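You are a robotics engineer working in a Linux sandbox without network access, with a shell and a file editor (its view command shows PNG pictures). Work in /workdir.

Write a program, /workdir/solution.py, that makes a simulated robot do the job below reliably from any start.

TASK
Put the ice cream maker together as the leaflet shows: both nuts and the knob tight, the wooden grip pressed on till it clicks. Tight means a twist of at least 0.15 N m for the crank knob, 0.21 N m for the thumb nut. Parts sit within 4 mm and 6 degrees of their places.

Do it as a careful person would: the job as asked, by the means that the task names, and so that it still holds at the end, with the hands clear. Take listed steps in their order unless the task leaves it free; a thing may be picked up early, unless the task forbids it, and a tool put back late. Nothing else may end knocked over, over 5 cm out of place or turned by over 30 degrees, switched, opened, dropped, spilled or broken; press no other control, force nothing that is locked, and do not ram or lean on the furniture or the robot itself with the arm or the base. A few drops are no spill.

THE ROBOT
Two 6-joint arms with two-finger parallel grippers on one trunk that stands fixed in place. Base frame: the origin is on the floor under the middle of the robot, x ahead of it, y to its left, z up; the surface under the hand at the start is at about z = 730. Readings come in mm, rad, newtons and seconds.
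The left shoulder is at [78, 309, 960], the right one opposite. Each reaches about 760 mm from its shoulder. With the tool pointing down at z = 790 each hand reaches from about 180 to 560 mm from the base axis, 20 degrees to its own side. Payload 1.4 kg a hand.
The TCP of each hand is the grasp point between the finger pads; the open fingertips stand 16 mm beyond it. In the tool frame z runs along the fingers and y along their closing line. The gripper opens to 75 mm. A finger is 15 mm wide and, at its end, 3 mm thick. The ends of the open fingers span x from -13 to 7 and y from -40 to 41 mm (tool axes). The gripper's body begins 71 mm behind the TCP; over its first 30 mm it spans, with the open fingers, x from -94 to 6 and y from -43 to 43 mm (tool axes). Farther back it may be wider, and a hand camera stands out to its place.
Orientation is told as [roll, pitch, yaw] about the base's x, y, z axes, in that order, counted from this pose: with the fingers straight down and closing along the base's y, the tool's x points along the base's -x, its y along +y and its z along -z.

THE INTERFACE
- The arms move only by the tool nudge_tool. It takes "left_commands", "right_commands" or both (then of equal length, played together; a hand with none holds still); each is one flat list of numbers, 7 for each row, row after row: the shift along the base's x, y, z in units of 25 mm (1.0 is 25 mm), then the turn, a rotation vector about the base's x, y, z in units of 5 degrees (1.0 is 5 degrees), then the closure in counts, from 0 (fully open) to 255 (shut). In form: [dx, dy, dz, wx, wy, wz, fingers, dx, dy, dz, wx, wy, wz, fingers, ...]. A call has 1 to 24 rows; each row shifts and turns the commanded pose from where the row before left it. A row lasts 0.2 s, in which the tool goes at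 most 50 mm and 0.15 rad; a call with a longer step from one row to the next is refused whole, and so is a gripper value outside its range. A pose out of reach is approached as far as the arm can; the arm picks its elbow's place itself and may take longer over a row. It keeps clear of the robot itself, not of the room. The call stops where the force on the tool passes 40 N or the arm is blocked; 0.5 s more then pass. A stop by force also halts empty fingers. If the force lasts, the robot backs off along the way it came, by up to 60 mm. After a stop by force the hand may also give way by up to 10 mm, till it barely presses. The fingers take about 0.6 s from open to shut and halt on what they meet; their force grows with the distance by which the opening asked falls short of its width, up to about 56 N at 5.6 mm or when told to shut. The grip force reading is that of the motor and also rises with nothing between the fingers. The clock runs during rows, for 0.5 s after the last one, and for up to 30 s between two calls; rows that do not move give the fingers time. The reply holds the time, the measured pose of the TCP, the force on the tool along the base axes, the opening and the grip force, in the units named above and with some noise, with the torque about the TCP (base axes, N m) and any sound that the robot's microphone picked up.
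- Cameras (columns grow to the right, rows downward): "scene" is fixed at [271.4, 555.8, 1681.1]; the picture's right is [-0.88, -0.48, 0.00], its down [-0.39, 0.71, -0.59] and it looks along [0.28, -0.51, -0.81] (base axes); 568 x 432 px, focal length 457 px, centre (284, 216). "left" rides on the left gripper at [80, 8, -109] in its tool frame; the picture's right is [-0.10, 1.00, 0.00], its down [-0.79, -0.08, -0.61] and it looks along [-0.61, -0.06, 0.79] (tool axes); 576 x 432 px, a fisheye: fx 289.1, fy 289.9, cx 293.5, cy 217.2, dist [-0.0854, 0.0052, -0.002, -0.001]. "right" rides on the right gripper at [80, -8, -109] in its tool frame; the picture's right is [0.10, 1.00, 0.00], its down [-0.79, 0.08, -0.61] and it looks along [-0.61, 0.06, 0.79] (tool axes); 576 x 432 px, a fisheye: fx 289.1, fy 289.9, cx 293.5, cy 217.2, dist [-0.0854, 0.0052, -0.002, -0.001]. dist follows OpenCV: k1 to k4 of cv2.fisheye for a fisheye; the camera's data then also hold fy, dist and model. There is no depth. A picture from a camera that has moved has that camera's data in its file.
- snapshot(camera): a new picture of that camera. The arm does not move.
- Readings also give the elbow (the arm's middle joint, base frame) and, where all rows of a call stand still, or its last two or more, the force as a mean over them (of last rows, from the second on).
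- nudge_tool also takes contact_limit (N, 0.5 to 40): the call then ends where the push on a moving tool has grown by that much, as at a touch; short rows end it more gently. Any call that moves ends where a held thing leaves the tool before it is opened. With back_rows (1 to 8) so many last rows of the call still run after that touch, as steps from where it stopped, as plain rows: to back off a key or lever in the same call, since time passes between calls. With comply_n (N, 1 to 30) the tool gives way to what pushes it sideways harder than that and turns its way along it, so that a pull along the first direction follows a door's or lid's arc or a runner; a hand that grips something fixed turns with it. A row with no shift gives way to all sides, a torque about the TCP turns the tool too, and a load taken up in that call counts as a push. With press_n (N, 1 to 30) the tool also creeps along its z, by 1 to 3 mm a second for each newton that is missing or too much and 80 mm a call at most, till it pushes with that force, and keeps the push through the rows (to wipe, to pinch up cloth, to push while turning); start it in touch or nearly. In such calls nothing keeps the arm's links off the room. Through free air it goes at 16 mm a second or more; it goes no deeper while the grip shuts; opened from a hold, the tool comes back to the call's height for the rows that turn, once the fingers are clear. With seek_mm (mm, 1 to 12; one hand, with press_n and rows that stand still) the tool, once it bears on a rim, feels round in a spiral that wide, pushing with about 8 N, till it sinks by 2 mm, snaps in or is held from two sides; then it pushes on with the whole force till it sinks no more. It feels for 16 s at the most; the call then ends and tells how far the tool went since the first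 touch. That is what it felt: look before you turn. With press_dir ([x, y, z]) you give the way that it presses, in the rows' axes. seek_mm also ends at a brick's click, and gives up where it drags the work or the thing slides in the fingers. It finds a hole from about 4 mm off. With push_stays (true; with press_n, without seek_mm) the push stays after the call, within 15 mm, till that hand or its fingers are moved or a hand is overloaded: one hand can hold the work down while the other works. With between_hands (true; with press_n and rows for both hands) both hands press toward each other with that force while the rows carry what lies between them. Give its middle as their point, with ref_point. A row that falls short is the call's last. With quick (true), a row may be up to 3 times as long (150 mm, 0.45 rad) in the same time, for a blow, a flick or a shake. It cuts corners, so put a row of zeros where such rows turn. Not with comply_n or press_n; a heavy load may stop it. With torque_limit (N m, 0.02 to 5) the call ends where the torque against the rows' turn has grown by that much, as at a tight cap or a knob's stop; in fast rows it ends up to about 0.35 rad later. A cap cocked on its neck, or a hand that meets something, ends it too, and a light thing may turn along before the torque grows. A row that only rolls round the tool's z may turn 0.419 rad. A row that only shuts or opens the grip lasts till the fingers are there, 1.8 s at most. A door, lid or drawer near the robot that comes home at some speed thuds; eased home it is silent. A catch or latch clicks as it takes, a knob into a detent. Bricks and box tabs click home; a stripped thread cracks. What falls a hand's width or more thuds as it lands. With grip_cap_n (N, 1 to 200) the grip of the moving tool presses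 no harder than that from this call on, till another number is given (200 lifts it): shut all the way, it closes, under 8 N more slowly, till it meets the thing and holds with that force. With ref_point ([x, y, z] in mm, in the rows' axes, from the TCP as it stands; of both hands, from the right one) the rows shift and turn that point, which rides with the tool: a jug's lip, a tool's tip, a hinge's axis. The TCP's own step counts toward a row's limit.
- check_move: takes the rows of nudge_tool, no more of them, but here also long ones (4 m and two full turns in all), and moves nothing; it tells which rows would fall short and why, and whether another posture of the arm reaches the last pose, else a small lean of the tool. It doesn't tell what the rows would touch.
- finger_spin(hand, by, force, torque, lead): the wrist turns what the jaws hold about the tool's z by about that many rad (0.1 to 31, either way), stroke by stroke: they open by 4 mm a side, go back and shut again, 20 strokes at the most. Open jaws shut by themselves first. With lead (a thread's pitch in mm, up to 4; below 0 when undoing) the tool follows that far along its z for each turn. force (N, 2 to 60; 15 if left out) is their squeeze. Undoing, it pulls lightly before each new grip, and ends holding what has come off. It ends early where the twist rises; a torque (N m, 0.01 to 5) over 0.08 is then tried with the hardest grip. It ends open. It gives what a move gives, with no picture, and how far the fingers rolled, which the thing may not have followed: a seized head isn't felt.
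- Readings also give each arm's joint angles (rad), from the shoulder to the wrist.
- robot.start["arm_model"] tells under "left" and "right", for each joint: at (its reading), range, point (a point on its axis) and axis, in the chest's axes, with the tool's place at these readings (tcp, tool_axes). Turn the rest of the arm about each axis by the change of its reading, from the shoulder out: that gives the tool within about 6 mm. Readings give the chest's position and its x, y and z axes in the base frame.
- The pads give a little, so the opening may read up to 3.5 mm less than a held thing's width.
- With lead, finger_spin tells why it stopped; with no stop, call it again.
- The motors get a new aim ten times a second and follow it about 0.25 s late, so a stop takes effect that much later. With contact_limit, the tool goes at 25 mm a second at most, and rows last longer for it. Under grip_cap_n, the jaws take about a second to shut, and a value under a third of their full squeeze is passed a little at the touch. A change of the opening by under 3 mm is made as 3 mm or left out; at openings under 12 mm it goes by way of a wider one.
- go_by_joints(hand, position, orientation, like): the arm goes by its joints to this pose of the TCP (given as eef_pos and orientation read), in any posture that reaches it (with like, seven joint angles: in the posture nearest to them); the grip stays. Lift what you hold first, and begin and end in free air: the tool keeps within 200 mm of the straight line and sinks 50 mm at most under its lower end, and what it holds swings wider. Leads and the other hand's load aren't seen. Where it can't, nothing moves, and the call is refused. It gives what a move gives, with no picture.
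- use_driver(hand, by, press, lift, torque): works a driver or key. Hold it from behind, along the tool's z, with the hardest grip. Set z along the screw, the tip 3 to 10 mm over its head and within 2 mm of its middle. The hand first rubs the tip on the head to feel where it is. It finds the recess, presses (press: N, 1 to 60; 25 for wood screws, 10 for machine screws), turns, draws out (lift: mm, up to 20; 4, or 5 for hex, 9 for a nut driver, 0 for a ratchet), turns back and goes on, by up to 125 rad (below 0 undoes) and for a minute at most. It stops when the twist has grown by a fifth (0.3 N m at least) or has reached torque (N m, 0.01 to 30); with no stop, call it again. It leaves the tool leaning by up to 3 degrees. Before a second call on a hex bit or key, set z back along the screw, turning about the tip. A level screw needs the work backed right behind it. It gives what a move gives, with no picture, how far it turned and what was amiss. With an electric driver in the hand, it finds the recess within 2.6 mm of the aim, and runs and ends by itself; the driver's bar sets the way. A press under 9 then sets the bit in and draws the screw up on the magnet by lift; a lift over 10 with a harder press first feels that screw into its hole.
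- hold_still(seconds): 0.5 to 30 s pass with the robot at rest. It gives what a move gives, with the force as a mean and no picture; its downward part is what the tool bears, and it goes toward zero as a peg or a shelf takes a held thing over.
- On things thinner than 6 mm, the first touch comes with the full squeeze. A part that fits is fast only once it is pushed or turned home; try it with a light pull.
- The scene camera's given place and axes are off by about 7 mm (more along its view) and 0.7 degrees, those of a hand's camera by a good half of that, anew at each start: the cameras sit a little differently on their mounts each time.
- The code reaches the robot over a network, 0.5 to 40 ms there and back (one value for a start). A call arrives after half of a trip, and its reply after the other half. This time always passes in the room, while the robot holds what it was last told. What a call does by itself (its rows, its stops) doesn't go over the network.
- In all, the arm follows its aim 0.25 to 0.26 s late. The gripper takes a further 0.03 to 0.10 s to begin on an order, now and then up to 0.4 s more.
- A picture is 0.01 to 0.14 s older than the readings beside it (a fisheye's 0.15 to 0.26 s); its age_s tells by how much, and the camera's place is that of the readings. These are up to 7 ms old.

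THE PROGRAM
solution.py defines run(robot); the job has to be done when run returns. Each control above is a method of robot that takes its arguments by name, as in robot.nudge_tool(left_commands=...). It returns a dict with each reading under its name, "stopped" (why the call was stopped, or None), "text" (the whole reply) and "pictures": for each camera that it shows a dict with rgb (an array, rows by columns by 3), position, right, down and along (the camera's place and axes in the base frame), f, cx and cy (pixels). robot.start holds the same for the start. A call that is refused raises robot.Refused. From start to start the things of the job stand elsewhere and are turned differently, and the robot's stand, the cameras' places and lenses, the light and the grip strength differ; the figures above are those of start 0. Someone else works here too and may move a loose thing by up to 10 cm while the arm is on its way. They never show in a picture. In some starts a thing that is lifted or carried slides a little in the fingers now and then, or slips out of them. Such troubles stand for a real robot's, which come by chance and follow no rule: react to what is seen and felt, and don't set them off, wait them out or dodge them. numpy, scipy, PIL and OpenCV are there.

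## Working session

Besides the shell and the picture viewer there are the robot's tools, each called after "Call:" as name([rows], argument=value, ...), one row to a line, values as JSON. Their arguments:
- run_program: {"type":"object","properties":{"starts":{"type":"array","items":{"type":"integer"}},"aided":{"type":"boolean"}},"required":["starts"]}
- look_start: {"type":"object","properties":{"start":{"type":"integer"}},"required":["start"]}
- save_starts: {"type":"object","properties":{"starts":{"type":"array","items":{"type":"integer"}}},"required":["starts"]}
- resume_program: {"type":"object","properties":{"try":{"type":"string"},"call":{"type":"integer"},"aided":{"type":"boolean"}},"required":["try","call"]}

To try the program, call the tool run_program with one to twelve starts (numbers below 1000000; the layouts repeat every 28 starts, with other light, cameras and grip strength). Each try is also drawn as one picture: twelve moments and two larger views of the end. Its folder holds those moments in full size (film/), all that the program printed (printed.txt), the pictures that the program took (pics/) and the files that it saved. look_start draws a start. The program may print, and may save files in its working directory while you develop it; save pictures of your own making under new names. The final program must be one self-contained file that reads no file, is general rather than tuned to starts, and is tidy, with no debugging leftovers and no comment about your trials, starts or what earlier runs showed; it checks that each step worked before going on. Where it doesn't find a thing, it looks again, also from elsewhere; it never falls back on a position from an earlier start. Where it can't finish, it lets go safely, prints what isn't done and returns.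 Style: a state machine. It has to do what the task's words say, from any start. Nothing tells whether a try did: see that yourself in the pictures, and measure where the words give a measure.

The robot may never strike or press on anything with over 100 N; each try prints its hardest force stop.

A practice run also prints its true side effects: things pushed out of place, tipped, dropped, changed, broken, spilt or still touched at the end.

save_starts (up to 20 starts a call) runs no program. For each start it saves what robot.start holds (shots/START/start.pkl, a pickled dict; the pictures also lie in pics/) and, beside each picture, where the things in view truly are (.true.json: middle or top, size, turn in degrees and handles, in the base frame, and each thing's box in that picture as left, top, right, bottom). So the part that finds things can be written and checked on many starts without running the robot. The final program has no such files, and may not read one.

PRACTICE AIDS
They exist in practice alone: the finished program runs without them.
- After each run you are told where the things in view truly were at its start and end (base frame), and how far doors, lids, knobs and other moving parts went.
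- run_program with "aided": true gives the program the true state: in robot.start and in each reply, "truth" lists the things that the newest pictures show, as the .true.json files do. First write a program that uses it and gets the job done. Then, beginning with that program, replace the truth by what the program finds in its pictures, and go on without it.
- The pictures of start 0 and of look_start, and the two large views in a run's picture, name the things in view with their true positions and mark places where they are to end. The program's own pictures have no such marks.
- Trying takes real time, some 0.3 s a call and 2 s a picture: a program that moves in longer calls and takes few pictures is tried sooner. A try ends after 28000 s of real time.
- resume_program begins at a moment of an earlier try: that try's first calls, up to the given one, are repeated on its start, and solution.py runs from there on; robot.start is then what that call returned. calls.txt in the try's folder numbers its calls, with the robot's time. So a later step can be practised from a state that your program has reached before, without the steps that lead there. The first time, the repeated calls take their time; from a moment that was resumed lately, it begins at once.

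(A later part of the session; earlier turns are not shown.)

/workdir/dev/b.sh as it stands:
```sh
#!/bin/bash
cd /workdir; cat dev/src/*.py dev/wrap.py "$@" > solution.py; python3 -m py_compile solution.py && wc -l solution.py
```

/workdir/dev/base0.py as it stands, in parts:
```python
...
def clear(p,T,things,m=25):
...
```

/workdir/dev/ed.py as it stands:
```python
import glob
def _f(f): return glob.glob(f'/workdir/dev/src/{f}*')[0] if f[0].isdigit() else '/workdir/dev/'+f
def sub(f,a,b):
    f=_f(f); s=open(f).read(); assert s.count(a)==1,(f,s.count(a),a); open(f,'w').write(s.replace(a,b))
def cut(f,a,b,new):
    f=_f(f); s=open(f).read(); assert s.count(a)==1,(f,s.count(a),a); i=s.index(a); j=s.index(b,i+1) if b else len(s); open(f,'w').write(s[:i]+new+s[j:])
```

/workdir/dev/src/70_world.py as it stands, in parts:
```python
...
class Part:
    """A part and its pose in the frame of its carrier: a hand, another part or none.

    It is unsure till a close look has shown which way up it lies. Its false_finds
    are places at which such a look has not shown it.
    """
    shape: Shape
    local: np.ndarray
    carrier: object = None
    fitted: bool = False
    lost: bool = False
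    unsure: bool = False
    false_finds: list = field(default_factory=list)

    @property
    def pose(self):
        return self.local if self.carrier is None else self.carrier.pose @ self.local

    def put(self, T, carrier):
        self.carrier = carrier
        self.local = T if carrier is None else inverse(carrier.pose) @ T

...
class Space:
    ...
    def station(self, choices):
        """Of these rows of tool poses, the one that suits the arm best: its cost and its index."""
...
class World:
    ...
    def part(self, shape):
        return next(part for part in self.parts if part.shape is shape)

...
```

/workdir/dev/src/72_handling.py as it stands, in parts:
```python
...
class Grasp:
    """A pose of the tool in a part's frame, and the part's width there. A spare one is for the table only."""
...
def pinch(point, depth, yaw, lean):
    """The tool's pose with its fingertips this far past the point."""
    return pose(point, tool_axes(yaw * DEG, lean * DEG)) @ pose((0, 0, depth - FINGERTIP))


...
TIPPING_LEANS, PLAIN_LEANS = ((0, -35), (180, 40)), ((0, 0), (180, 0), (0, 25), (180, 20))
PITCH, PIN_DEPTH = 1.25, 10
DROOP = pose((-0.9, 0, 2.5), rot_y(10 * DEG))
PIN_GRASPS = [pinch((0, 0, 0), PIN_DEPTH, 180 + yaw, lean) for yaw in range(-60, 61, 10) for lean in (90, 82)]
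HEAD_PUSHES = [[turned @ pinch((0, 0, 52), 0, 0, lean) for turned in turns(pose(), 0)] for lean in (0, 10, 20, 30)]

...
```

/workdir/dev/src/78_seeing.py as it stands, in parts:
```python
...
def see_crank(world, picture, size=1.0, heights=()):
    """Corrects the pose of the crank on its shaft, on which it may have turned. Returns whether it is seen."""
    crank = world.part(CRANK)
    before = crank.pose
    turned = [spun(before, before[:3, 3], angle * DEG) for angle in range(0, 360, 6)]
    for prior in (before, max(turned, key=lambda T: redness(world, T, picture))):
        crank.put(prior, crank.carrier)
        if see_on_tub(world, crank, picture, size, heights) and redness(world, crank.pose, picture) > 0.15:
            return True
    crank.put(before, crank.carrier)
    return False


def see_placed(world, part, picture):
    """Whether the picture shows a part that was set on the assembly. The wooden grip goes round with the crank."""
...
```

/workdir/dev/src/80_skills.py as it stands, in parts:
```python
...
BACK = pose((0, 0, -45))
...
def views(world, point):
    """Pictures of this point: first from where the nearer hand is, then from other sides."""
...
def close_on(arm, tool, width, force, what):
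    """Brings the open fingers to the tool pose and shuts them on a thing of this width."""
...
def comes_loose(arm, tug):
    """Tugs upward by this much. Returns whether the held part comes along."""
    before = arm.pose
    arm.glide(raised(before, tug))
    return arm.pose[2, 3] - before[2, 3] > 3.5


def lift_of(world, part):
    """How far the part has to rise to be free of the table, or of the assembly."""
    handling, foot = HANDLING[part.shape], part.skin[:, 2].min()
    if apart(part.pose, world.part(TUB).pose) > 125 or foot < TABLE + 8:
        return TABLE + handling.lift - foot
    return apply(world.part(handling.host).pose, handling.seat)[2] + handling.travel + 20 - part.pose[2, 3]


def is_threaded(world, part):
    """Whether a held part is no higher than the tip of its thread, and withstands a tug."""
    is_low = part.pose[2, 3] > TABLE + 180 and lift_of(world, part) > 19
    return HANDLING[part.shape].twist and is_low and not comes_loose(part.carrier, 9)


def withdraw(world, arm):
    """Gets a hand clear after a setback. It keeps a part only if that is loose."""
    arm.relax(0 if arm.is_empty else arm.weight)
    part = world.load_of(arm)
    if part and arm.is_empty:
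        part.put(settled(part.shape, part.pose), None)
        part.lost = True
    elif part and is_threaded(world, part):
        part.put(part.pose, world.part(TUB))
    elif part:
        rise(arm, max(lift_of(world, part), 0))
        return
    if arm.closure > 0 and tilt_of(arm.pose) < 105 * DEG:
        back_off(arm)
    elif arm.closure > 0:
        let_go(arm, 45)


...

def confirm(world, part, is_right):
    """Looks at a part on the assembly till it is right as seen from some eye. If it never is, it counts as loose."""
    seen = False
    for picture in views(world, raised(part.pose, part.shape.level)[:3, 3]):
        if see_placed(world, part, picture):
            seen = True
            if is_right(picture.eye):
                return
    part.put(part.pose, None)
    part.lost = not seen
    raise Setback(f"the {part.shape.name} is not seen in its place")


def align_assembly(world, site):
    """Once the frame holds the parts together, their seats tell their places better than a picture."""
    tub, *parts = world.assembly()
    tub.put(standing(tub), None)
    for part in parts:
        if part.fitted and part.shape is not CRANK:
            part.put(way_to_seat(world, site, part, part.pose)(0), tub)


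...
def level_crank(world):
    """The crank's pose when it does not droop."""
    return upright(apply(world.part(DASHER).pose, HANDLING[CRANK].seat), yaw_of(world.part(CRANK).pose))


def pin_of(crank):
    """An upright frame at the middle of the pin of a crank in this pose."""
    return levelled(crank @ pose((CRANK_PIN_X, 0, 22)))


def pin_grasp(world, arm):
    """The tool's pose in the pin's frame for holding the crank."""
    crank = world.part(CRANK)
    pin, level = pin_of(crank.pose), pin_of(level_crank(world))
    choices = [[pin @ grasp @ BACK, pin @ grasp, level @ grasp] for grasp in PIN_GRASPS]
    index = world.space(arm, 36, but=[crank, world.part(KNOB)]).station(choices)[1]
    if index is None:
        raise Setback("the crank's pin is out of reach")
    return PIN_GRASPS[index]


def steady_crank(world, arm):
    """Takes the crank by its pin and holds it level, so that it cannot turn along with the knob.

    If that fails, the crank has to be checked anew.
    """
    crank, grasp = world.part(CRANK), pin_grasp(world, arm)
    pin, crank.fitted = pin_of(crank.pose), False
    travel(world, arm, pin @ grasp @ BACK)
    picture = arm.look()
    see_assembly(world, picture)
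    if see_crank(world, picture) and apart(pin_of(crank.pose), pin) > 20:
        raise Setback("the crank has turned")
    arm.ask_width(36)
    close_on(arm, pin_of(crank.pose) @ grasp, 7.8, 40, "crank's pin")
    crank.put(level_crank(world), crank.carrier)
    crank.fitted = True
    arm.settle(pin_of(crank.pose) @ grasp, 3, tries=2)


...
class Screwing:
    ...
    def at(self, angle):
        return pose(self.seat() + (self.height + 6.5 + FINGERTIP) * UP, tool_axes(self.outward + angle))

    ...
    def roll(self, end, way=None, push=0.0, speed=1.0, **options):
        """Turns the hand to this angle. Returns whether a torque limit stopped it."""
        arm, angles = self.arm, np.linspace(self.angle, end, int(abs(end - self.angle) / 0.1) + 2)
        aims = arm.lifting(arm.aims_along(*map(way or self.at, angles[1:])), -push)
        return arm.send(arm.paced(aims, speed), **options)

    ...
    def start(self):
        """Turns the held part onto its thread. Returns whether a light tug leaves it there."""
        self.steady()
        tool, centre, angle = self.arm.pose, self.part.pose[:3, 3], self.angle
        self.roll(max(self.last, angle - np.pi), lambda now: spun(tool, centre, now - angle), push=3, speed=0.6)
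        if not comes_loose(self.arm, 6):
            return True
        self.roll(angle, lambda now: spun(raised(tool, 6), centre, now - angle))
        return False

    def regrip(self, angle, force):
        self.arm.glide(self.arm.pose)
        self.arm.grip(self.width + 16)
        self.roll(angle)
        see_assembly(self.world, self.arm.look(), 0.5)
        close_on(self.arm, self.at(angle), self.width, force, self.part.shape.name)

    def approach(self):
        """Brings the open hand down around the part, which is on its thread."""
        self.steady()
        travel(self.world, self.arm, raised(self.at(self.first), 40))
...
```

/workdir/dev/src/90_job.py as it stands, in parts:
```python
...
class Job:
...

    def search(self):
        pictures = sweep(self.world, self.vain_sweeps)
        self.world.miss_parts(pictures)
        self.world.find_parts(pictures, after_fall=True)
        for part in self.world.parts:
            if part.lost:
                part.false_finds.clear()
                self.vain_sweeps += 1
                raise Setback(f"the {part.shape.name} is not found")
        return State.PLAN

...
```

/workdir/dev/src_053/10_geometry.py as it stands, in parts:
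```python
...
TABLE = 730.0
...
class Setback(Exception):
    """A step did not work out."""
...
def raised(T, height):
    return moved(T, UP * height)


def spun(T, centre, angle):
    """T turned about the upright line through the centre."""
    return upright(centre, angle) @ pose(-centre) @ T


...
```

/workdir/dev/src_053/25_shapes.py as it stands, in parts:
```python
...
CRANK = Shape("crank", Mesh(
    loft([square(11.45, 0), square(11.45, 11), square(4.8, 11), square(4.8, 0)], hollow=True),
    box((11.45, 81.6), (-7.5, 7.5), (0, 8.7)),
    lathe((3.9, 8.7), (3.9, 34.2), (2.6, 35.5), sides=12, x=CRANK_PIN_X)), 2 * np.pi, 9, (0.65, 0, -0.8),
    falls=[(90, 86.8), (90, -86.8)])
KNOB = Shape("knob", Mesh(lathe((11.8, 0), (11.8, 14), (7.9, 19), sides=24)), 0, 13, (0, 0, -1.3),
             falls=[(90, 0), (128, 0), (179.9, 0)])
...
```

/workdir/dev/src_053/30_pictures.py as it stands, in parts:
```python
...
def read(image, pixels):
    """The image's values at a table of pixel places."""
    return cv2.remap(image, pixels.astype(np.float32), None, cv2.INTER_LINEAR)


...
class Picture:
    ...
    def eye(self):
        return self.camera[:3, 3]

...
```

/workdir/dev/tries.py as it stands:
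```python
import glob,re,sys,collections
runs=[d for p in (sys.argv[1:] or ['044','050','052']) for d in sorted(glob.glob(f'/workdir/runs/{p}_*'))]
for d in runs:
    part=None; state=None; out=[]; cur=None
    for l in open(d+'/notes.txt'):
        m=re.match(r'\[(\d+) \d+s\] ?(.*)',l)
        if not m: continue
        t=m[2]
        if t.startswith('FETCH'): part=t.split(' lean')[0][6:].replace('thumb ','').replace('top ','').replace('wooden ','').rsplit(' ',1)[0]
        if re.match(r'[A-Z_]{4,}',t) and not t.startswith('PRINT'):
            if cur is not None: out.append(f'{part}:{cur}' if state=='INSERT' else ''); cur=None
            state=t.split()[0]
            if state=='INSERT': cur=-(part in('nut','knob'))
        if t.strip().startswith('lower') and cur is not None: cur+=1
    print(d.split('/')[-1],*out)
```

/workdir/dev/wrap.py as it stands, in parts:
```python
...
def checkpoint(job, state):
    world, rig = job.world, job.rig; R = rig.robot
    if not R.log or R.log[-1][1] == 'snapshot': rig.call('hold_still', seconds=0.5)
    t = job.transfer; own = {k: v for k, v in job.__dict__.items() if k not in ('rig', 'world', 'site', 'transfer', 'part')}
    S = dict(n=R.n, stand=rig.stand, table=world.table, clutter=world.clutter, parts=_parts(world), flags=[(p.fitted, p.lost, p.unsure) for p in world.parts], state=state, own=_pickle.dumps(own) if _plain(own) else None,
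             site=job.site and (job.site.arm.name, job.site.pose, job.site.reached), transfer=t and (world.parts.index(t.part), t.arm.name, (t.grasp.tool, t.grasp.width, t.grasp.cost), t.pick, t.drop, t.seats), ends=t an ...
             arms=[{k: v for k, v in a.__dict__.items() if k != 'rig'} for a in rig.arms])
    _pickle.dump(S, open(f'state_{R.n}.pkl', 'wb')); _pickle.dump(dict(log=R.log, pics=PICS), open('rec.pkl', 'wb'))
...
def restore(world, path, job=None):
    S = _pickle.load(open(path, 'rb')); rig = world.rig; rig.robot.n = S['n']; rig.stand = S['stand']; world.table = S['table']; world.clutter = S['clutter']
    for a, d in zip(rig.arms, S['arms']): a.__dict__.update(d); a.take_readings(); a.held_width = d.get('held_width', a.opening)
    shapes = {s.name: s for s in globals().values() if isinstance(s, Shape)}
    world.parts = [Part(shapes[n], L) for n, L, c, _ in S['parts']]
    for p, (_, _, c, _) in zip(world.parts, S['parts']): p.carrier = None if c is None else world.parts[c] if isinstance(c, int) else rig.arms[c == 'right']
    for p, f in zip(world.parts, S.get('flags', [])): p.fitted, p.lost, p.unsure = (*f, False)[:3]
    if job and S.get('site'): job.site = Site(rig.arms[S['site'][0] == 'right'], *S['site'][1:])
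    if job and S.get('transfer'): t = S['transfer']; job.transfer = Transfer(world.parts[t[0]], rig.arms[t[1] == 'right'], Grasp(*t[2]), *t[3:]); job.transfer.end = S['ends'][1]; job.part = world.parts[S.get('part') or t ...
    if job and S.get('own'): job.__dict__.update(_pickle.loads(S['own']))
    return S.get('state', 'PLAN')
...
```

```bash
cd /workdir && cp -r dev/src dev/src_054 && cat > /tmp/e1.py <<'EOF'
exec(open('dev/ed.py').read())
sub('72','''PITCH, PIN_DEPTH = 1.25, 10''','''PITCH, PIN_DEPTH = 1.25, 12''')
sub('72','''PIN_GRASPS = [pinch((0, 0, 0), PIN_DEPTH, 180 + yaw, lean) for yaw in range(-60, 61, 10) for lean in (90, 82)]
''','''PIN_GRASPS = [Grasp(pinch((0, 0, 0), PIN_DEPTH, 180 + yaw, lean), 7.8, abs(yaw) / 50 + (90 - lean) / 25)
              for yaw in range(-60, 61, 10) for lean in (90, 82)]
''')
sub('80','''CRANK_PIN_X, 0, 22)))''','''CRANK_PIN_X, 0, 25)))''')
cut('80','''def pin_grasp(world, arm):''','''def steady_crank''','''def pin_grasp(world, arm):
    """The tool's pose in the pin's frame for holding the crank, as nearly along the crank as suits the arm."""
    crank = world.part(CRANK)
    pin, level = pin_of(crank.pose), pin_of(level_crank(world))
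    space = world.space(arm, 36, but=[crank, world.part(KNOB)])
    costs = [grasp.cost + space.station([[pin @ grasp.tool @ BACK, pin @ grasp.tool, level @ grasp.tool]])[0]
             for grasp in PIN_GRASPS]
    if np.isinf(min(costs)):
        raise Setback("the crank's pin is out of reach")
    return PIN_GRASPS[np.argmin(costs)].tool


''')
sub('70','''    It is unsure till a close look has shown which way up it lies. Its false_finds
    are places at which such a look has not shown it.
''','''    It is unsure till a close look has shown which way up it lies. Its false_finds
    are places at which such a look has not shown it. It is turned once it has been
    turned on its thread, till a tug takes it off.
''')
sub('70','''    unsure: bool = False
''','''    unsure: bool = False
    turned: bool = False
''')
cut('80','''def is_threaded(world, part):''','''def withdraw''','''def is_threaded(world, part):
    """Whether a held part has been turned on its thread, is no higher than the tip of that, and withstands a tug."""
    is_low = part.pose[2, 3] > TABLE + 180 and lift_of(world, part) > 19
    part.turned = part.turned and is_low and not comes_loose(part.carrier, 9)
    return part.turned


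''')
sub('80','''        self.roll(max(self.last, angle - np.pi), lambda now''','''        self.part.turned = True
        self.roll(max(self.last, angle - np.pi), lambda now''')
sub('80','''            return True
        self.roll(angle, lambda now: spun(raised(tool, 6), centre, now - angle))''','''            return True
        self.part.turned = False
        self.roll(angle, lambda now: spun(raised(tool, 6), centre, now - angle))''')
EOF
python3 /tmp/e1.py && grep -n "\.lost\b" dev/src/*.py; sed -n 1,200p dev/src/55_finding.py | head -110
```

```text
dev/src/70_world.py:193:        gone = [*but, *(self.assembly() if self.part(TUB).lost else [])]
dev/src/70_world.py:194:        return [(part.shape.mesh, part.pose) for part in self.parts if part not in gone and not part.lost]
dev/src/70_world.py:247:            if part.carrier is None and not part.lost:
dev/src/70_world.py:251:                part.lost = len(views) > 2 and result.support < 0.25
dev/src/70_world.py:258:        for part in filter(lambda part: part.lost, self.parts):
dev/src/70_world.py:265:                part.lost, part.unsure = False, after_fall and bool(shape.falls)
dev/src/70_world.py:269:        found = [part for part in self.parts if not part.lost]
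dev/src/78_seeing.py:33:        part.lost = True
dev/src/78_seeing.py:54:        part.lost = True
dev/src/78_seeing.py:89:        tub.lost = True
dev/src/80_skills.py:124:        part.lost = True
dev/src/80_skills.py:274:    part.lost = not seen
dev/src/90_job.py:69:            if part.lost:
dev/src/90_job.py:88:        if any(part.lost for part in world.parts):


# ----------------------------------------------------------------- finding

def lying(shape, T):
    """The shape's pose on the table at the place and turn of the level pose T."""
    return upright((*T[:2, 3], TABLE), yaw_of(T)) @ shape.rest


def stance_of(shape, T):
    """The one of the shape's stances that is nearest to the pose T."""
    ups = np.array(turns(T, shape.period))[:, 2, :3]
    return max(shape.stances, key=lambda stance: (ups @ stance.rest[2, :3]).max())


def settled(shape, T):
    """The pose in which the shape comes to lie on the table from the pose T."""
    stance = stance_of(shape, T)
    rest = lying(stance, upright((0, 0, 0), bearing(T[:3, 2 if tilt_of(stance.rest) > 0 else 0])))
    return moved(rest, (apply(T, shape.middle) - apply(rest, shape.middle)) * (1, 1, 0))


def views_of(shape, T, pictures, scenery, most):
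    """The nearest pictures that show a good share of the shape."""
    points = apply(T, shape.mesh.vertices[::len(shape.mesh.vertices) // 20 + 1])
    near = sorted(pictures, key=lambda picture: length(picture.eye - apply(T, shape.middle)))
    good = (picture for picture in near if picture.sees(points, [*scenery, *picture.hand()]).mean() > 0.5)
    return list(itertools.islice(good, most))


class Overview:
    """Pictures laid onto level planes over a patch of the room, and merged."""

    def __init__(self, pictures, scenery, low, high, step=2.0):
        self.pictures, self.low, self.step = pictures, vec(*low), step
        self.size = 8 * np.ceil((vec(*high) - low) / step / 8).astype(int)
        self.masks = [picture.mask(scenery, 3) for picture in pictures]

    @lru_cache(3)
    def layer(self, level):
        """The edges, the tints and the weight of the pictures at this height over the table."""
        cells = np.stack(np.meshgrid(*map(np.arange, self.size // 8)), -1) * 8 + 3.5
        points = np.dstack([self.low + cells * self.step, np.full(cells.shape[:2], TABLE + level)])
        sums = np.zeros((*self.size[::-1], 6), np.float32)
        for picture, mask in zip(self.pictures, self.masks):
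            distance = length(points - picture.eye)
            weight = (picture.eye[2] - TABLE - level) / distance * (400 / distance) ** 2
            pixels, weight = (cv2.resize(table.astype(np.float32), self.size)
                              for table in (picture.project(points), np.maximum(weight, 0)))
            weight *= read(mask, pixels)
            layers = np.dstack([grain_of(read(picture.tones, pixels)), read(picture.tints, pixels),
                                np.ones_like(weight)])
            sums += layers * weight[..., None]
        return sums[..., :2] / (sums[..., 5:] + 0.05), sums[..., 2:5] / (sums[..., 5:] + 1e-6)

    def footprint(self, shape, yaw):
        """The shape from above, down to its level."""
        corners = apply(upright((0, 0, 0), yaw) @ shape.rest, shape.mesh.corners)
        upward = shape.mesh.normals @ shape.rest[2, :3] > 0.1
        half = int(length(corners[..., :2]).max() / self.step) + 4
        image = np.zeros((3 * (2 * half + 1),) * 2, np.uint8)
        for face in corners[upward & (corners[..., 2].max(1) > shape.level - 3)]:
            cv2.fillPoly(image, [np.int32((3 * (face[:, :2] / self.step + half) + 1).round())], 255)
        return cv2.resize(image, None, fx=1 / 3, fy=1 / 3, interpolation=cv2.INTER_AREA) / np.float32(255)

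    def candidates(self, shape, count):
        """The poses at which the edges and the tint suit the shape best."""
        grain, tints = self.layer(shape.level)
        planes = cv2.split(cv2.GaussianBlur(grain, (0, 0), 1.0))
        suits = np.exp(-0.5 * length((tints - shape.tint) / (0.2, 0.25, 0.7)) ** 2).astype(np.float32)
        radius = length(apply(shape.rest, shape.mesh.vertices)[:, :2]).max()
        yaws = np.arange(0, shape.period + 1e-6, min(3 * self.step / radius, 0.25))
        best, best_yaw = np.zeros((2, *suits.shape), np.float32)
        for yaw in yaws:
            footprint = self.footprint(shape, yaw)
            edges = grain_of(cv2.merge([10 * footprint] * 3))
            score = sum(cv2.filter2D(plane, -1, edge / length(edges).sum(), borderType=cv2.BORDER_CONSTANT)
                        for plane, edge in zip(planes, cv2.split(edges)))
            score *= 0.2 + cv2.filter2D(suits, -1, footprint / footprint.sum())
            best_yaw[score > best] = yaw
            best = np.maximum(best, score)
        for _ in range(count):
            row, column = np.unravel_index(best.argmax(), best.shape)
            yield best[row, column], upright((*self.low + vec(column, row) * self.step, TABLE), best_yaw[row, column])
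            cv2.circle(best, (int(column), int(row)), int(15 / self.step) + 2, -1, -1)

    def find(self, stances, scenery, taken):
        """The pose in one of these stances that fits best here, away from the places taken, or None."""
        best, best_merit = None, 0
        for shape in stances:
            usual, lies = shape is stances[0], abs(shape.rest[2, 2]) < 0.9
            for score, T in self.candidates(shape, 6 if usual else 20):
                if score < best_merit or score < 0.1:
                    break
                if any(length(T[:2, 3] - place[:2]) < 20 for place in taken):
                    continue
                views = views_of(shape, T @ shape.rest, self.pictures, scenery, 6)
                for turn in (0, np.pi) if lies else (0, np.pi / 2) if shape is DASHER else (0,):
                    guess = T @ pose(rotation=rot_z(turn)) @ shape.rest
                    result = fit(shape.mesh, guess, spread(2.5, 2.5, 0.3, 4 if usual else 10), views, scenery)
                    if result.support > 0.3 and score * result.support > best_merit:
                        best, best_merit = result.pose, score * result.support
        return best
```

```bash
cd /workdir && cat > /tmp/e2.py <<'EOF'
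exec(open('dev/ed.py').read())
cut('80','''def confirm(world, part, is_right):''','''def align_assembly''','''def confirm(world, part, is_right):
    """Looks at a part on the assembly till it is right as seen from some eye. If not, it counts as loose or as lost."""
    seen = False
    for picture in views(world, raised(part.pose, part.shape.level)[:3, 3]):
        if see_placed(world, part, picture):
            seen = True
            if is_right(picture.eye):
                return
    part.put(part.pose, None if seen else part.carrier)
    part.lost = not seen
    raise Setback(f"the {part.shape.name} is not seen in its place")


''')
sub('80','''        close_on(self.arm, self.at(angle), self.width, force, self.part.shape.name)
''','''        try:
            close_on(self.arm, self.at(angle), self.width, force, self.part.shape.name)
        finally:
            self.part.lost = self.arm.is_empty
''')
sub('90','''    def search(self):
        pictures''','''    def search(self):
        """Seeks the lost parts on the table. One that was on the assembly is sought there again next."""
        pictures''')
sub('90','''                part.false_finds.clear()
''','''                part.lost, part.false_finds = part.carrier is None, []
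''')
sub('wrap.py','''flags=[(p.fitted, p.lost, p.unsure) for''','''flags=[(p.fitted, p.lost, p.unsure, p.turned) for''')
sub('wrap.py','''p.fitted, p.lost, p.unsure = (*f, False)[:3]''','''p.fitted, p.lost, p.unsure, p.turned = (*f, False, False)[:4]''')
EOF
python3 /tmp/e2.py && bash dev/b.sh && awk 'length>120' dev/src/*.py; cat dev/lib.py | head -60; ls runs | tail -30
```

```text
2750 solution.py
"""dev helpers: loads the final-code modules and adds drawing / parameter fitting"""
import pickle,glob,sys,time,json,os
import numpy as np
for _f in sorted(glob.glob('/workdir/dev/src/*.py')): exec(compile(open(_f).read(),_f,'exec'))
np.set_printoptions(precision=2,suppress=True,linewidth=220)
SIDE={'left':1,'right':-1}
def montage(ims,cols):
    h=max(i.shape[0] for i in ims); w=max(i.shape[1] for i in ims)
    rows=(len(ims)+cols-1)//cols
    M=np.zeros((rows*h,cols*w,3),np.uint8)
    for k,i in enumerate(ims): M[k//cols*h:k//cols*h+i.shape[0],k%cols*w:k%cols*w+i.shape[1]]=i
    return M
def draw(pic,items,scenery=(),size=420,centre=None,half=None,gamma=0.7,fingers=True,label='',step=1,cols=None):
    tr=[]
    for mesh,T in items:
        oth=[(m,t) for m,t in items if m is not mesh or t is not T]
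        tr.append(Trace(mesh,T,pic,[*scenery,*oth,*(pic.hand(mesh) if fingers else [])],1500).pixels)
    P=np.vstack(tr) if tr else np.zeros((0,2))
    if centre is None:
        if len(P)==0: centre,half=vec(288,216),288
        else: centre=(P.min(0)+P.max(0))/2; half=half or (P.max(0)-P.min(0)).max()/2*1.15+8
    s=size/(2*half); A=np.array([[s,0,size/2-s*centre[0]],[0,s,size/2-s*centre[1]]])
    im=cv2.warpAffine((255*(pic.rgb[:,:,::-1]/255)**gamma).astype(np.uint8),A,(size,size),flags=cv2.INTER_CUBIC)
    for k,p in enumerate(tr):
        for u in (p@A[:,:2].T+A[:,2])[::step]: cv2.circle(im,tuple((u*16).round().astype(int)),12,(cols or [(255,0,255),(255,255,0),(0,255,255),(255,80,0)])[k%len(cols or 'abcd')],-1,cv2.LINE_AA,4)
    cv2.putText(im,label,(3,14),0,0.45,(0,255,255),1)
    return im
def show(ims,cols=4,name='a'): cv2.imwrite(f'/workdir/v/{name}.png',montage(ims,cols))
def fitparams(build,P,sig,obs,poses,doubts,reaches=(5,4,3,2.5,2,2,2),scen=None,picdoubt=None):
    """build(P,k)->Mesh for observation k; obs: list of (picture, pose index); poses fitted too"""
    names=list(sig); P=dict(P); P0=dict(P); n=len(names); pri=list(poses); poses=list(poses); m=len(poses)
    for reach in reaches:
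        cache={}; Js=[];PL=[];ST=[]
        for k,(pic,g) in enumerate(obs):
            key=round(pic.opening) if build.__code__.co_argcount>1 else 0
            if key not in cache:
                b=(lambda p:build(p,pic)) if build.__code__.co_argcount>1 else build
                M=b(P); cache[key]=M,np.array([(b({**P,a:P[a]+0.01}).vertices-M.vertices)/0.01 for a in names])
            M,dV=cache[key]; T=poses[g]
            t=Trace(M,T,pic,(scen(k,poses) if scen else pic.hand()),900)
            if len(t.pixels)<4: continue
            X=apply(inverse(T),t.points); a,b=M.vertices[M.edges[:,0]],M.vertices[M.edges[:,1]]
            u=np.clip(((X[:,None]-a)*(b-a)).sum(-1)/((b-a)**2).sum(-1),0,1); e=length(a+u[...,None]*(b-a)-X[:,None]).argmin(1); u=u[np.arange(len(e)),e][:,None]
            D=(dV[:,M.edges[e,0]]*(1-u)+dV[:,M.edges[e,1]]*u)@T[:3,:3].T
            J=np.zeros((len(X),n+6*m)); J[:,:n]=np.einsum('pni,ni->np',D,t.rates[:,:3]); J[:,n+6*g:n+6*g+6]=t.rates
            pl,st=t.peaks(reach); Js.append(J);PL.append(pl);ST.append(st)
        J,pl,st=map(np.vstack,(Js,PL,ST)); import scipy.linalg as sl
        K=sl.block_diag(np.diag([1/sig[a]**2 for a in names]),*[np.linalg.inv(d) for d in doubts])
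        gone=np.r_[[P[a]-P0[a] for a in names],np.concatenate([np.concatenate(difference(a,b)) for a,b in zip(poses,pri)])]; x=np.zeros(len(K)); r=np.arange(len(J))
        for w in np.geomspace(reach/2,max(reach/4,0.6),6):
            lk=st*np.exp(-0.5*((pl-(J@x)[:,None])/w)**2); b=lk.argmax(1); W=J.T*lk[r,b]; H=K+W@J; x=np.linalg.solve(H,W@pl[r,b]-K@gone)
        for i,a in enumerate(names): P[a]+=x[i]
        poses=[moved(T,x[n+6*g:][:3],x[n+6*g:][3:6]) for g,T in enumerate(poses)]
    sd=np.sqrt(np.diag(np.linalg.inv(H)))
    print('support %.2f'%lk.max(1).mean(),' '.join(f'{a}={P[a]:.2f}({sd[i]:.2f})' for i,a in enumerate(names)))
    return P,poses
def old_dataset(run,cache=True):
    f=f'/workdir/runs/{run}/cal.pkl'
    L=[l for l in pickle.load(open(f'/workdir/runs/{run}/log.pkl','rb')) if l['hand']!='scene' and l['tag']!='hand']
    P=[]; truth={}
050_start12
050_start13
050_start15
050_start16
050_start17
050_start18
052_start20
052_start21
052_start23
052_start24
052_start26
052_start27
053_start10
053_start22
053_start25
053_start26
053_start6
053_start8
054_start28
054_start29
054_start30
054_start31
054_start32
054_start33
054_start35
054_start36
054_start37
054_start38
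054_start42
054_start49
```

Call:
run_program(starts=[29,35,31,37,42,39,47,49], aided=true)

```text
start 29: the program ran to its end; ended at 1694 s after 1042 calls; force stops 0; side effects: none; picture: runs/055_start29/film.png
truly, at the start (base frame, mm): wooden tub middle [386.0, 240.0, 830.0], turned -88.0 degrees; cream can middle [428.0, 446.0, 802.0], turned 165.0 degrees; dasher middle [706.0, 438.0, 842.0], turned -7.0 degrees; can lid middle [394.0, 655.0, 744.0], turned -6.0 degrees; top frame middle [541.0, -121.0, 744.0], turned 87.0 degrees; white bushing middle [368.0, -225.0, 734.0], turned -146.0 degrees; crank middle [403.0, -30.0, 748.0], turned 123.0 degrees; thumb nut middle [631.0, 299.0, 737.0], turned 93.0 degrees; thumb nut middle [330.0, -37.0, 737.0], turned -127.0 degrees; crank knob middle [331.0, -170.0, 739.0], turned -72.0 degrees; wooden grip middle [474.0, -43.0, 742.0], turned -89.0 degrees
truly, at the end (base frame, mm): wooden tub middle [384.0, 238.0, 830.0], turned -88.0 degrees; cream can middle [383.0, 237.0, 814.0], turned 135.0 degrees; can lid middle [383.0, 237.0, 893.0], turned -95.0 degrees; top frame middle [383.0, 237.0, 925.0], turned 92.0 degrees; white bushing middle [383.0, 237.0, 943.0], turned -82.0 degrees; crank middle [349.0, 227.0, 966.0], turned -164.0 degrees; thumb nut middle [388.0, 130.0, 928.0], turned -177.0 degrees; thumb nut middle [380.0, 346.0, 928.0], turned -58.0 degrees; crank knob middle [383.0, 237.0, 970.0], turned 56.0 degrees; wooden grip middle [314.0, 217.0, 985.0], turned -148.0 degrees
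truly, parts that move: radio volume knob turns from 0 (shut) to 270 (open) degrees: 0 at the start, 0 to 0 on the way, 0 at the end; radio tuning knob turns from 0 (shut) to 270 (open) degrees: 0 at the start, 0 to 0 on the way, 0 at the end
calls 1042 wall 3181 cpu 83 fitted 10

start 35: the program ran to its end; ended at 1865 s after 1145 calls; force stops 0; side effects: none; picture: runs/055_start35/film.png
truly, at the start (base frame, mm): wooden tub middle [626.0, 125.0, 830.0], turned -22.0 degrees; cream can middle [376.0, 176.0, 802.0], turned 29.0 degrees; dasher middle [576.0, 382.0, 842.0], turned -106.0 degrees; can lid middle [356.0, 401.0, 744.0], turned -97.0 degrees; top frame middle [577.0, -198.0, 744.0], turned 88.0 degrees; white bushing middle [393.0, 58.0, 734.0], turned 79.0 degrees; crank middle [422.0, -369.0, 748.0], turned -152.0 degrees; thumb nut middle [352.0, -128.0, 737.0], turned 126.0 degrees; thumb nut middle [543.0, -369.0, 737.0], turned -167.0 degrees; crank knob middle [438.0, -303.0, 739.0], turned 46.0 degrees; wooden grip middle [445.0, -158.0, 742.0], turned -143.0 degrees
truly, at the end (base frame, mm): wooden tub middle [374.0, 164.0, 830.0], turned 65.0 degrees; cream can middle [374.0, 163.0, 814.0], turned 20.0 degrees; can lid middle [374.0, 163.0, 893.0], turned -92.0 degrees; top frame middle [374.0, 164.0, 925.0], turned 65.0 degrees; white bushing middle [373.0, 163.0, 943.0], turned 52.0 degrees; crank middle [343.0, 148.0, 966.0], turned -155.0 degrees; thumb nut middle [328.0, 66.0, 928.0], turned 173.0 degrees; thumb nut middle [419.0, 262.0, 928.0], turned 79.0 degrees; crank knob middle [374.0, 163.0, 970.0], turned -176.0 degrees; wooden grip middle [309.0, 132.0, 985.0], turned -144.0 degrees
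calls 1145 wall 3216 cpu 130 fitted 10

start 31: the program ran to its end; ended at 1782 s after 1104 calls; force stops 0; side effects: none; picture: runs/055_start31/film.png
truly, at the start (base frame, mm): wooden tub middle [628.0, 211.0, 830.0], turned -158.0 degrees; cream can middle [343.0, 175.0, 802.0], turned -5.0 degrees; dasher middle [619.0, 456.0, 842.0], turned 20.0 degrees; can lid middle [370.0, 385.0, 744.0], turned -14.0 degrees; top frame middle [513.0, -241.0, 744.0], turned 97.0 degrees; white bushing middle [326.0, -115.0, 734.0], turned 37.0 degrees; crank middle [348.0, 52.0, 748.0], turned 69.0 degrees; thumb nut middle [418.0, -207.0, 737.0], turned 68.0 degrees; thumb nut middle [442.0, -22.0, 737.0], turned -72.0 degrees; crank knob middle [288.0, 55.0, 739.0], turned 99.0 degrees; wooden grip middle [424.0, -320.0, 742.0], turned -4.0 degrees
truly, at the end (base frame, mm): wooden tub middle [372.0, 264.0, 830.0], turned -99.0 degrees; cream can middle [371.0, 264.0, 814.0], turned 15.0 degrees; can lid middle [371.0, 264.0, 893.0], turned -70.0 degrees; top frame middle [371.0, 264.0, 925.0], turned 81.0 degrees; white bushing middle [371.0, 264.0, 943.0], turned 88.0 degrees; crank middle [337.0, 257.0, 966.0], turned -168.0 degrees; thumb nut middle [389.0, 371.0, 928.0], turned -167.0 degrees; thumb nut middle [354.0, 158.0, 928.0], turned -29.0 degrees; crank knob middle [371.0, 264.0, 970.0], turned -126.0 degrees; wooden grip middle [301.0, 249.0, 985.0], turned 175.0 degrees
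calls 1104 wall 3053 cpu 101 fitted 10

start 37: the program ran to its end; ended at 1755 s after 1062 calls; force stops 0; side effects: none; picture: runs/055_start37/film.png
truly, at the start (base frame, mm): wooden tub middle [574.0, 305.0, 830.0], turned 32.0 degrees; cream can middle [247.0, 144.0, 802.0], turned 98.0 degrees; dasher middle [451.0, 563.0, 842.0], turned 127.0 degrees; can lid middle [280.0, 494.0, 744.0], turned 41.0 degrees; top frame middle [424.0, 1.0, 744.0], turned 75.0 degrees; white bushing middle [358.0, 184.0, 734.0], turned -31.0 degrees; crank middle [353.0, 276.0, 748.0], turned -27.0 degrees; thumb nut middle [252.0, -247.0, 737.0], turned 117.0 degrees; thumb nut middle [342.0, -172.0, 737.0], turned -70.0 degrees; crank knob middle [237.0, 26.0, 739.0], turned 70.0 degrees; wooden grip middle [420.0, -207.0, 742.0], turned -48.0 degrees; leaflet middle [655.0, -102.0, 863.0], turned -102.0 degrees
truly, at the end (base frame, mm): wooden tub middle [321.0, 246.0, 830.0], turned 78.0 degrees; cream can middle [320.0, 247.0, 814.0], turned 133.0 degrees; can lid middle [321.0, 247.0, 893.0], turned 105.0 degrees; top frame middle [320.0, 247.0, 925.0], turned 78.0 degrees; white bushing middle [320.0, 246.0, 943.0], turned 15.0 degrees; crank middle [307.0, 214.0, 966.0], turned -113.0 degrees; thumb nut middle [343.0, 352.0, 928.0], turned -49.0 degrees; thumb nut middle [299.0, 140.0, 928.0], turned 59.0 degrees; crank knob middle [321.0, 247.0, 970.0], turned -137.0 degrees; wooden grip middle [292.0, 181.0, 985.0], turned -95.0 degrees
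calls 1062 wall 3019 cpu 106 fitted 10

start 42: the program ran to its end; ended at 2093 s after 1307 calls; force stops 0; side effects: none; picture: runs/055_start42/film.png
truly, at the start (base frame, mm): wooden tub middle [447.0, 20.0, 830.0], turned 149.0 degrees; cream can middle [725.0, -137.0, 802.0], turned 62.0 degrees; dasher middle [794.0, 299.0, 842.0], turned -47.0 degrees; can lid middle [676.0, 167.0, 744.0], turned 133.0 degrees; top frame middle [288.0, -419.0, 744.0], turned -139.0 degrees; white bushing middle [427.0, -209.0, 734.0], turned 142.0 degrees; crank middle [279.0, -245.0, 748.0], turned 134.0 degrees; thumb nut middle [292.0, -164.0, 737.0], turned 119.0 degrees; thumb nut middle [334.0, -98.0, 737.0], turned 74.0 degrees; crank knob middle [179.0, -75.0, 739.0], turned 128.0 degrees; wooden grip middle [369.0, -184.0, 742.0], turned -148.0 degrees; leaflet middle [534.0, -470.0, 863.0], turned -129.0 degrees
truly, at the end (base frame, mm): wooden tub middle [381.0, -134.0, 830.0], turned 120.0 degrees; cream can middle [381.0, -135.0, 814.0], turned 34.0 degrees; dasher middle [381.0, -135.0, 858.0], turned -82.0 degrees; can lid middle [382.0, -135.0, 893.0], turned -37.0 degrees; top frame middle [382.0, -134.0, 925.0], turned -60.0 degrees; white bushing middle [381.0, -135.0, 943.0], turned 123.0 degrees; crank middle [373.0, -101.0, 966.0], turned 104.0 degrees; thumb nut middle [327.0, -40.0, 928.0], turned -136.0 degrees; thumb nut middle [434.0, -228.0, 928.0], turned -107.0 degrees; crank knob middle [382.0, -135.0, 970.0], turned -164.0 degrees; wooden grip middle [364.0, -65.0, 985.0], turned 139.0 degrees; leaflet middle [534.0, -470.0, 863.0], turned -129.0 degrees
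truly, parts that move: radio volume knob turns from 0 (shut) to 270 (open) degrees: 0 at the start, 0 to 0 on the way, 0 at the end; radio tuning knob turns from 0 (shut) to 270 (open) degrees: 0 at the start, 0 to 0 on the way, 0 at the end
calls 1307 wall 3612 cpu 133 fitted 10

start 39: the program ran to its end; ended at 1737 s after 1037 calls; force stops 0; side effects: none; picture: runs/055_start39/film.png
truly, at the start (base frame, mm): wooden tub middle [623.0, 147.0, 830.0], turned 169.0 degrees; cream can middle [341.0, 147.0, 802.0], turned 83.0 degrees; dasher middle [550.0, 426.0, 842.0], turned 19.0 degrees; can lid middle [400.0, 508.0, 744.0], turned 50.0 degrees; top frame middle [377.0, -366.0, 744.0], turned 6.0 degrees; white bushing middle [421.0, -269.0, 734.0], turned 126.0 degrees; crank middle [476.0, -145.0, 748.0], turned -57.0 degrees; thumb nut middle [558.0, -156.0, 737.0], turned 14.0 degrees; thumb nut middle [342.0, 10.0, 737.0], turned -117.0 degrees; crank knob middle [402.0, -202.0, 739.0], turned -162.0 degrees; wooden grip middle [285.0, -90.0, 742.0], turned -37.0 degrees
truly, at the end (base frame, mm): wooden tub middle [359.0, 202.0, 830.0], turned -107.0 degrees; cream can middle [359.0, 203.0, 814.0], turned 90.0 degrees; can lid middle [360.0, 203.0, 893.0], turned 18.0 degrees; top frame middle [360.0, 203.0, 925.0], turned 73.0 degrees; white bushing middle [360.0, 202.0, 943.0], turned 139.0 degrees; crank middle [346.0, 170.0, 966.0], turned -114.0 degrees; thumb nut middle [391.0, 305.0, 928.0], turned 60.0 degrees; thumb nut middle [328.0, 99.0, 928.0], turned -23.0 degrees; crank knob middle [360.0, 202.0, 970.0], turned -49.0 degrees; wooden grip middle [331.0, 136.0, 985.0], turned -102.0 degrees
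calls 1037 wall 2935 cpu 109 fitted 10

start 47: the program ran to its end; ended at 2487 s after 1548 calls; force stops 0; side effects: none; picture: runs/055_start47/film.png
truly, at the start (base frame, mm): wooden tub middle [534.0, 202.0, 830.0], turned -96.0 degrees; cream can middle [392.0, 444.0, 802.0], turned -28.0 degrees; dasher middle [585.0, 438.0, 842.0], turned 155.0 degrees; can lid middle [341.0, 218.0, 744.0], turned 165.0 degrees; top frame middle [588.0, -79.0, 744.0], turned 68.0 degrees; white bushing middle [522.0, -266.0, 734.0], turned -58.0 degrees; crank middle [397.0, 24.0, 748.0], turned 173.0 degrees; thumb nut middle [231.0, 196.0, 737.0], turned 46.0 degrees; thumb nut middle [361.0, 96.0, 737.0], turned 66.0 degrees; crank knob middle [291.0, 10.0, 739.0], turned 161.0 degrees; wooden grip middle [350.0, -251.0, 742.0], turned -178.0 degrees
truly, at the end (base frame, mm): 
calls 1548 wall 3409 cpu 178 fitted 4 Setback: the thumb nut lies beside its thread. Setback: the thumb nut is on its thread. Setback: the fingers have not closed on the thumb nut. lost thumb nut (array([346., 118., 735.]), 0) true Not done: thumb nut, thumb nut, bushing, crank, knob, wooden grip

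start 49: the program ran to its end; ended at 1969 s after 1211 calls; force stops 0; side effects: none; picture: runs/055_start49/film.png
truly, at the start (base frame, mm): wooden tub middle [593.0, 51.0, 830.0], turned 83.0 degrees; cream can middle [316.0, 186.0, 802.0], turned 173.0 degrees; dasher middle [536.0, 303.0, 842.0], turned 162.0 degrees; can lid middle [481.0, 453.0, 744.0], turned -142.0 degrees; top frame middle [533.0, -341.0, 744.0], turned 94.0 degrees; white bushing middle [450.0, 39.0, 734.0], turned 170.0 degrees; crank middle [472.0, -140.0, 748.0], turned 179.0 degrees; thumb nut middle [389.0, -262.0, 737.0], turned -7.0 degrees; thumb nut middle [383.0, -156.0, 737.0], turned -80.0 degrees; crank knob middle [559.0, -120.0, 739.0], turned 153.0 degrees; wooden grip middle [638.0, -208.0, 742.0], turned -19.0 degrees
truly, at the end (base frame, mm): wooden tub middle [371.0, 139.0, 830.0], turned 62.0 degrees; cream can middle [370.0, 139.0, 814.0], turned -180.0 degrees; can lid middle [372.0, 139.0, 893.0], turned -154.0 degrees; top frame middle [372.0, 139.0, 925.0], turned 62.0 degrees; white bushing middle [371.0, 139.0, 943.0], turned 98.0 degrees; crank middle [345.0, 116.0, 966.0], turned -139.0 degrees; thumb nut middle [422.0, 234.0, 928.0], turned 129.0 degrees; thumb nut middle [320.0, 43.0, 928.0], turned -1.0 degrees; crank knob middle [371.0, 139.0, 970.0], turned -1.0 degrees; wooden grip middle [317.0, 91.0, 985.0], turned 166.0 degrees
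calls 1211 wall 3383 cpu 129 fitted 10
```

```bash
cd /workdir; python3 dev/tries.py 055; grep -n "PRINT\|^\[[0-9 ]*s\] [A-Z]" runs/055_start47/notes.txt | awk 'NR>35' | cut -c1-150 | head -90
```

```text
055_start29 can:1 dasher:1 lid:1 frame:1 nut:1 nut:1 bushing:1 crank:1 knob:1 grip:1
055_start31 can:1 dasher:1 lid:1 frame:1 nut:1 nut:2 bushing:1 crank:1 knob:1 grip:1
055_start35 can:1 dasher:1 lid:1 frame:9 nut:3 nut:1 bushing:1 crank:2 knob:1 grip:1
055_start37 can:1 dasher:1 lid:1 frame:1 nut:1 nut:1 bushing:1 crank:2 knob:1 grip:1
055_start39 can:1 dasher:1 lid:1 frame:1 nut:1 nut:2 bushing:1 crank:1 knob:1 grip:1
055_start42 can:1 dasher:2 lid:3 frame:3 nut:1 nut:6 bushing:1 crank:4 knob:1 grip:1
055_start47 can:1 dasher:1 lid:1 frame:1 nut:21 nut:1 nut:14 nut:2 nut:1 nut:1 nut:1
055_start49 can:1 dasher:1 lid:1 frame:4 nut:3 nut:1 bushing:1 crank:1 knob:1 grip:3
79:[307 448s] PLAN
81:[307 448s] FETCH dasher left lean 30 [571. 439.] -> [383. 211.]
84:[319 463s] INSERT
90:[356 513s] CHECK
93:[359 518s] PLAN
95:[359 518s] FETCH lid left lean 40 [315. 615.] -> [380. 215.]
98:[370 534s] INSERT
106:[398 571s] CHECK
109:[401 573s] PLAN
111:[402 578s] FETCH top frame right lean 30 [577. -80.] -> [456.  57.]
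114:[415 598s] PUT_DOWN
118:[430 618s] PLAN
119:[431 623s] FETCH top frame left lean 10 [461.  64.] -> [385. 210.]
123:[442 642s] PRINT Setback: the top frame has slid in the fingers.
124:[443 644s] RECOVER
125:[446 648s] PLAN
126:[446 648s] PUT_DOWN
131:[465 678s] PRINT Setback: the top frame is not where it was.
132:[466 680s] RECOVER
133:[468 682s] PLAN
134:[468 682s] SEARCH
135:[529 755s] PRINT lost top frame (array([449., 420., 744.]), 0) true ([461.0, 419.0, 744.0], 0)
136:[530 768s] PLAN
137:[530 768s] INSPECT
138:[543 794s] PRINT lost crank (array([ 470., -105.,  748.]), 0) true ([476.0, -105.0, 748.0], 0) ([291.0, 10.0, 739.0], 0)
139:[544 803s] PLAN
140:[545 807s] FETCH top frame left lean 20 [447. 418.] -> [385. 211.]
143:[556 821s] INSERT
151:[581 856s] CHECK
154:[584 858s] PLAN
156:[584 858s] FETCH thumb nut left lean 0 [260. 399.] -> [351. 124.]
159:[596 876s] INSERT
269:[871 1397s] SCREW
273:[875 1405s] PRINT Setback: the thumb nut lies beside its thread.
274:[876 1406s] RECOVER
275:[878 1409s] PLAN
276:[878 1409s] FETCH thumb nut left lean 1 [351. 135.] -> [353. 123.]
279:[895 1433s] INSERT
289:[927 1483s] SCREW
293:[931 1491s] PRINT Setback: the thumb nut lies beside its thread.
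294:[932 1493s] RECOVER
295:[934 1495s] PLAN
296:[934 1495s] FETCH thumb nut left lean 1 [345. 131.] -> [352. 123.]
299:[946 1515s] PRINT Setback: the thumb nut is on its thread.
300:[946 1515s] RECOVER
301:[950 1520s] PLAN
302:[950 1520s] PUT_DOWN
306:[964 1539s] PLAN
307:[964 1539s] FETCH thumb nut left lean 0 [381.  19.] -> [352. 123.]
310:[974 1552s] INSERT
385:[1163 1908s] SCREW
389:[1167 1916s] PRINT Setback: the thumb nut lies beside its thread.
390:[1168 1917s] RECOVER
391:[1170 1920s] PLAN
392:[1170 1920s] FETCH thumb nut left lean 1 [346. 136.] -> [351. 124.]
395:[1183 1940s] INSERT
410:[1219 2004s] SCREW
414:[1223 2012s] PRINT Setback: the thumb nut lies beside its thread.
415:[1224 2014s] RECOVER
416:[1226 2016s] PLAN
417:[1226 2016s] FETCH thumb nut left lean 0 [347. 130.] -> [351. 123.]
420:[1239 2038s] PRINT Setback: the thumb nut is on its thread.
421:[1239 2038s] RECOVER
422:[1243 2042s] PLAN
423:[1243 2042s] PUT_DOWN
427:[1258 2064s] PLAN
428:[1258 2064s] FETCH thumb nut left lean 0 [379.  19.] -> [351. 123.]
431:[1270 2079s] INSERT
441:[1296 2120s] SCREW
445:[1300 2128s] PRINT Setback: the thumb nut lies beside its thread.
446:[1301 2129s] RECOVER
447:[1303 2132s] PLAN
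448:[1303 2132s] FETCH thumb nut left lean 1 [346. 127.] -> [352. 124.]
451:[1314 2150s] PRINT Setback: the thumb nut is on its thread.
452:[1314 2150s] RECOVER
453:[1318 2155s] PLAN
454:[1318 2155s] PUT_DOWN
458:[1335 2178s] PLAN
459:[1335 2178s] FETCH thumb nut left lean 0 [381.  18.] -> [352. 124.]
462:[1346 2191s] INSERT
472:[1373 2234s] SCREW
476:[1377 2243s] PRINT Setback: the thumb nut lies beside its thread.
477:[1378 2244s] RECOVER
478:[1380 2246s] PLAN
479:[1380 2246s] FETCH thumb nut left lean 0 [350. 131.] -> [352. 124.]
482:[1392 2266s] PRINT Setback: the thumb nut is on its thread.
483:[1392 2266s] RECOVER
484:[1396 2271s] PLAN
485:[1396 2271s] PUT_DOWN
489:[1412 2294s] PLAN
```

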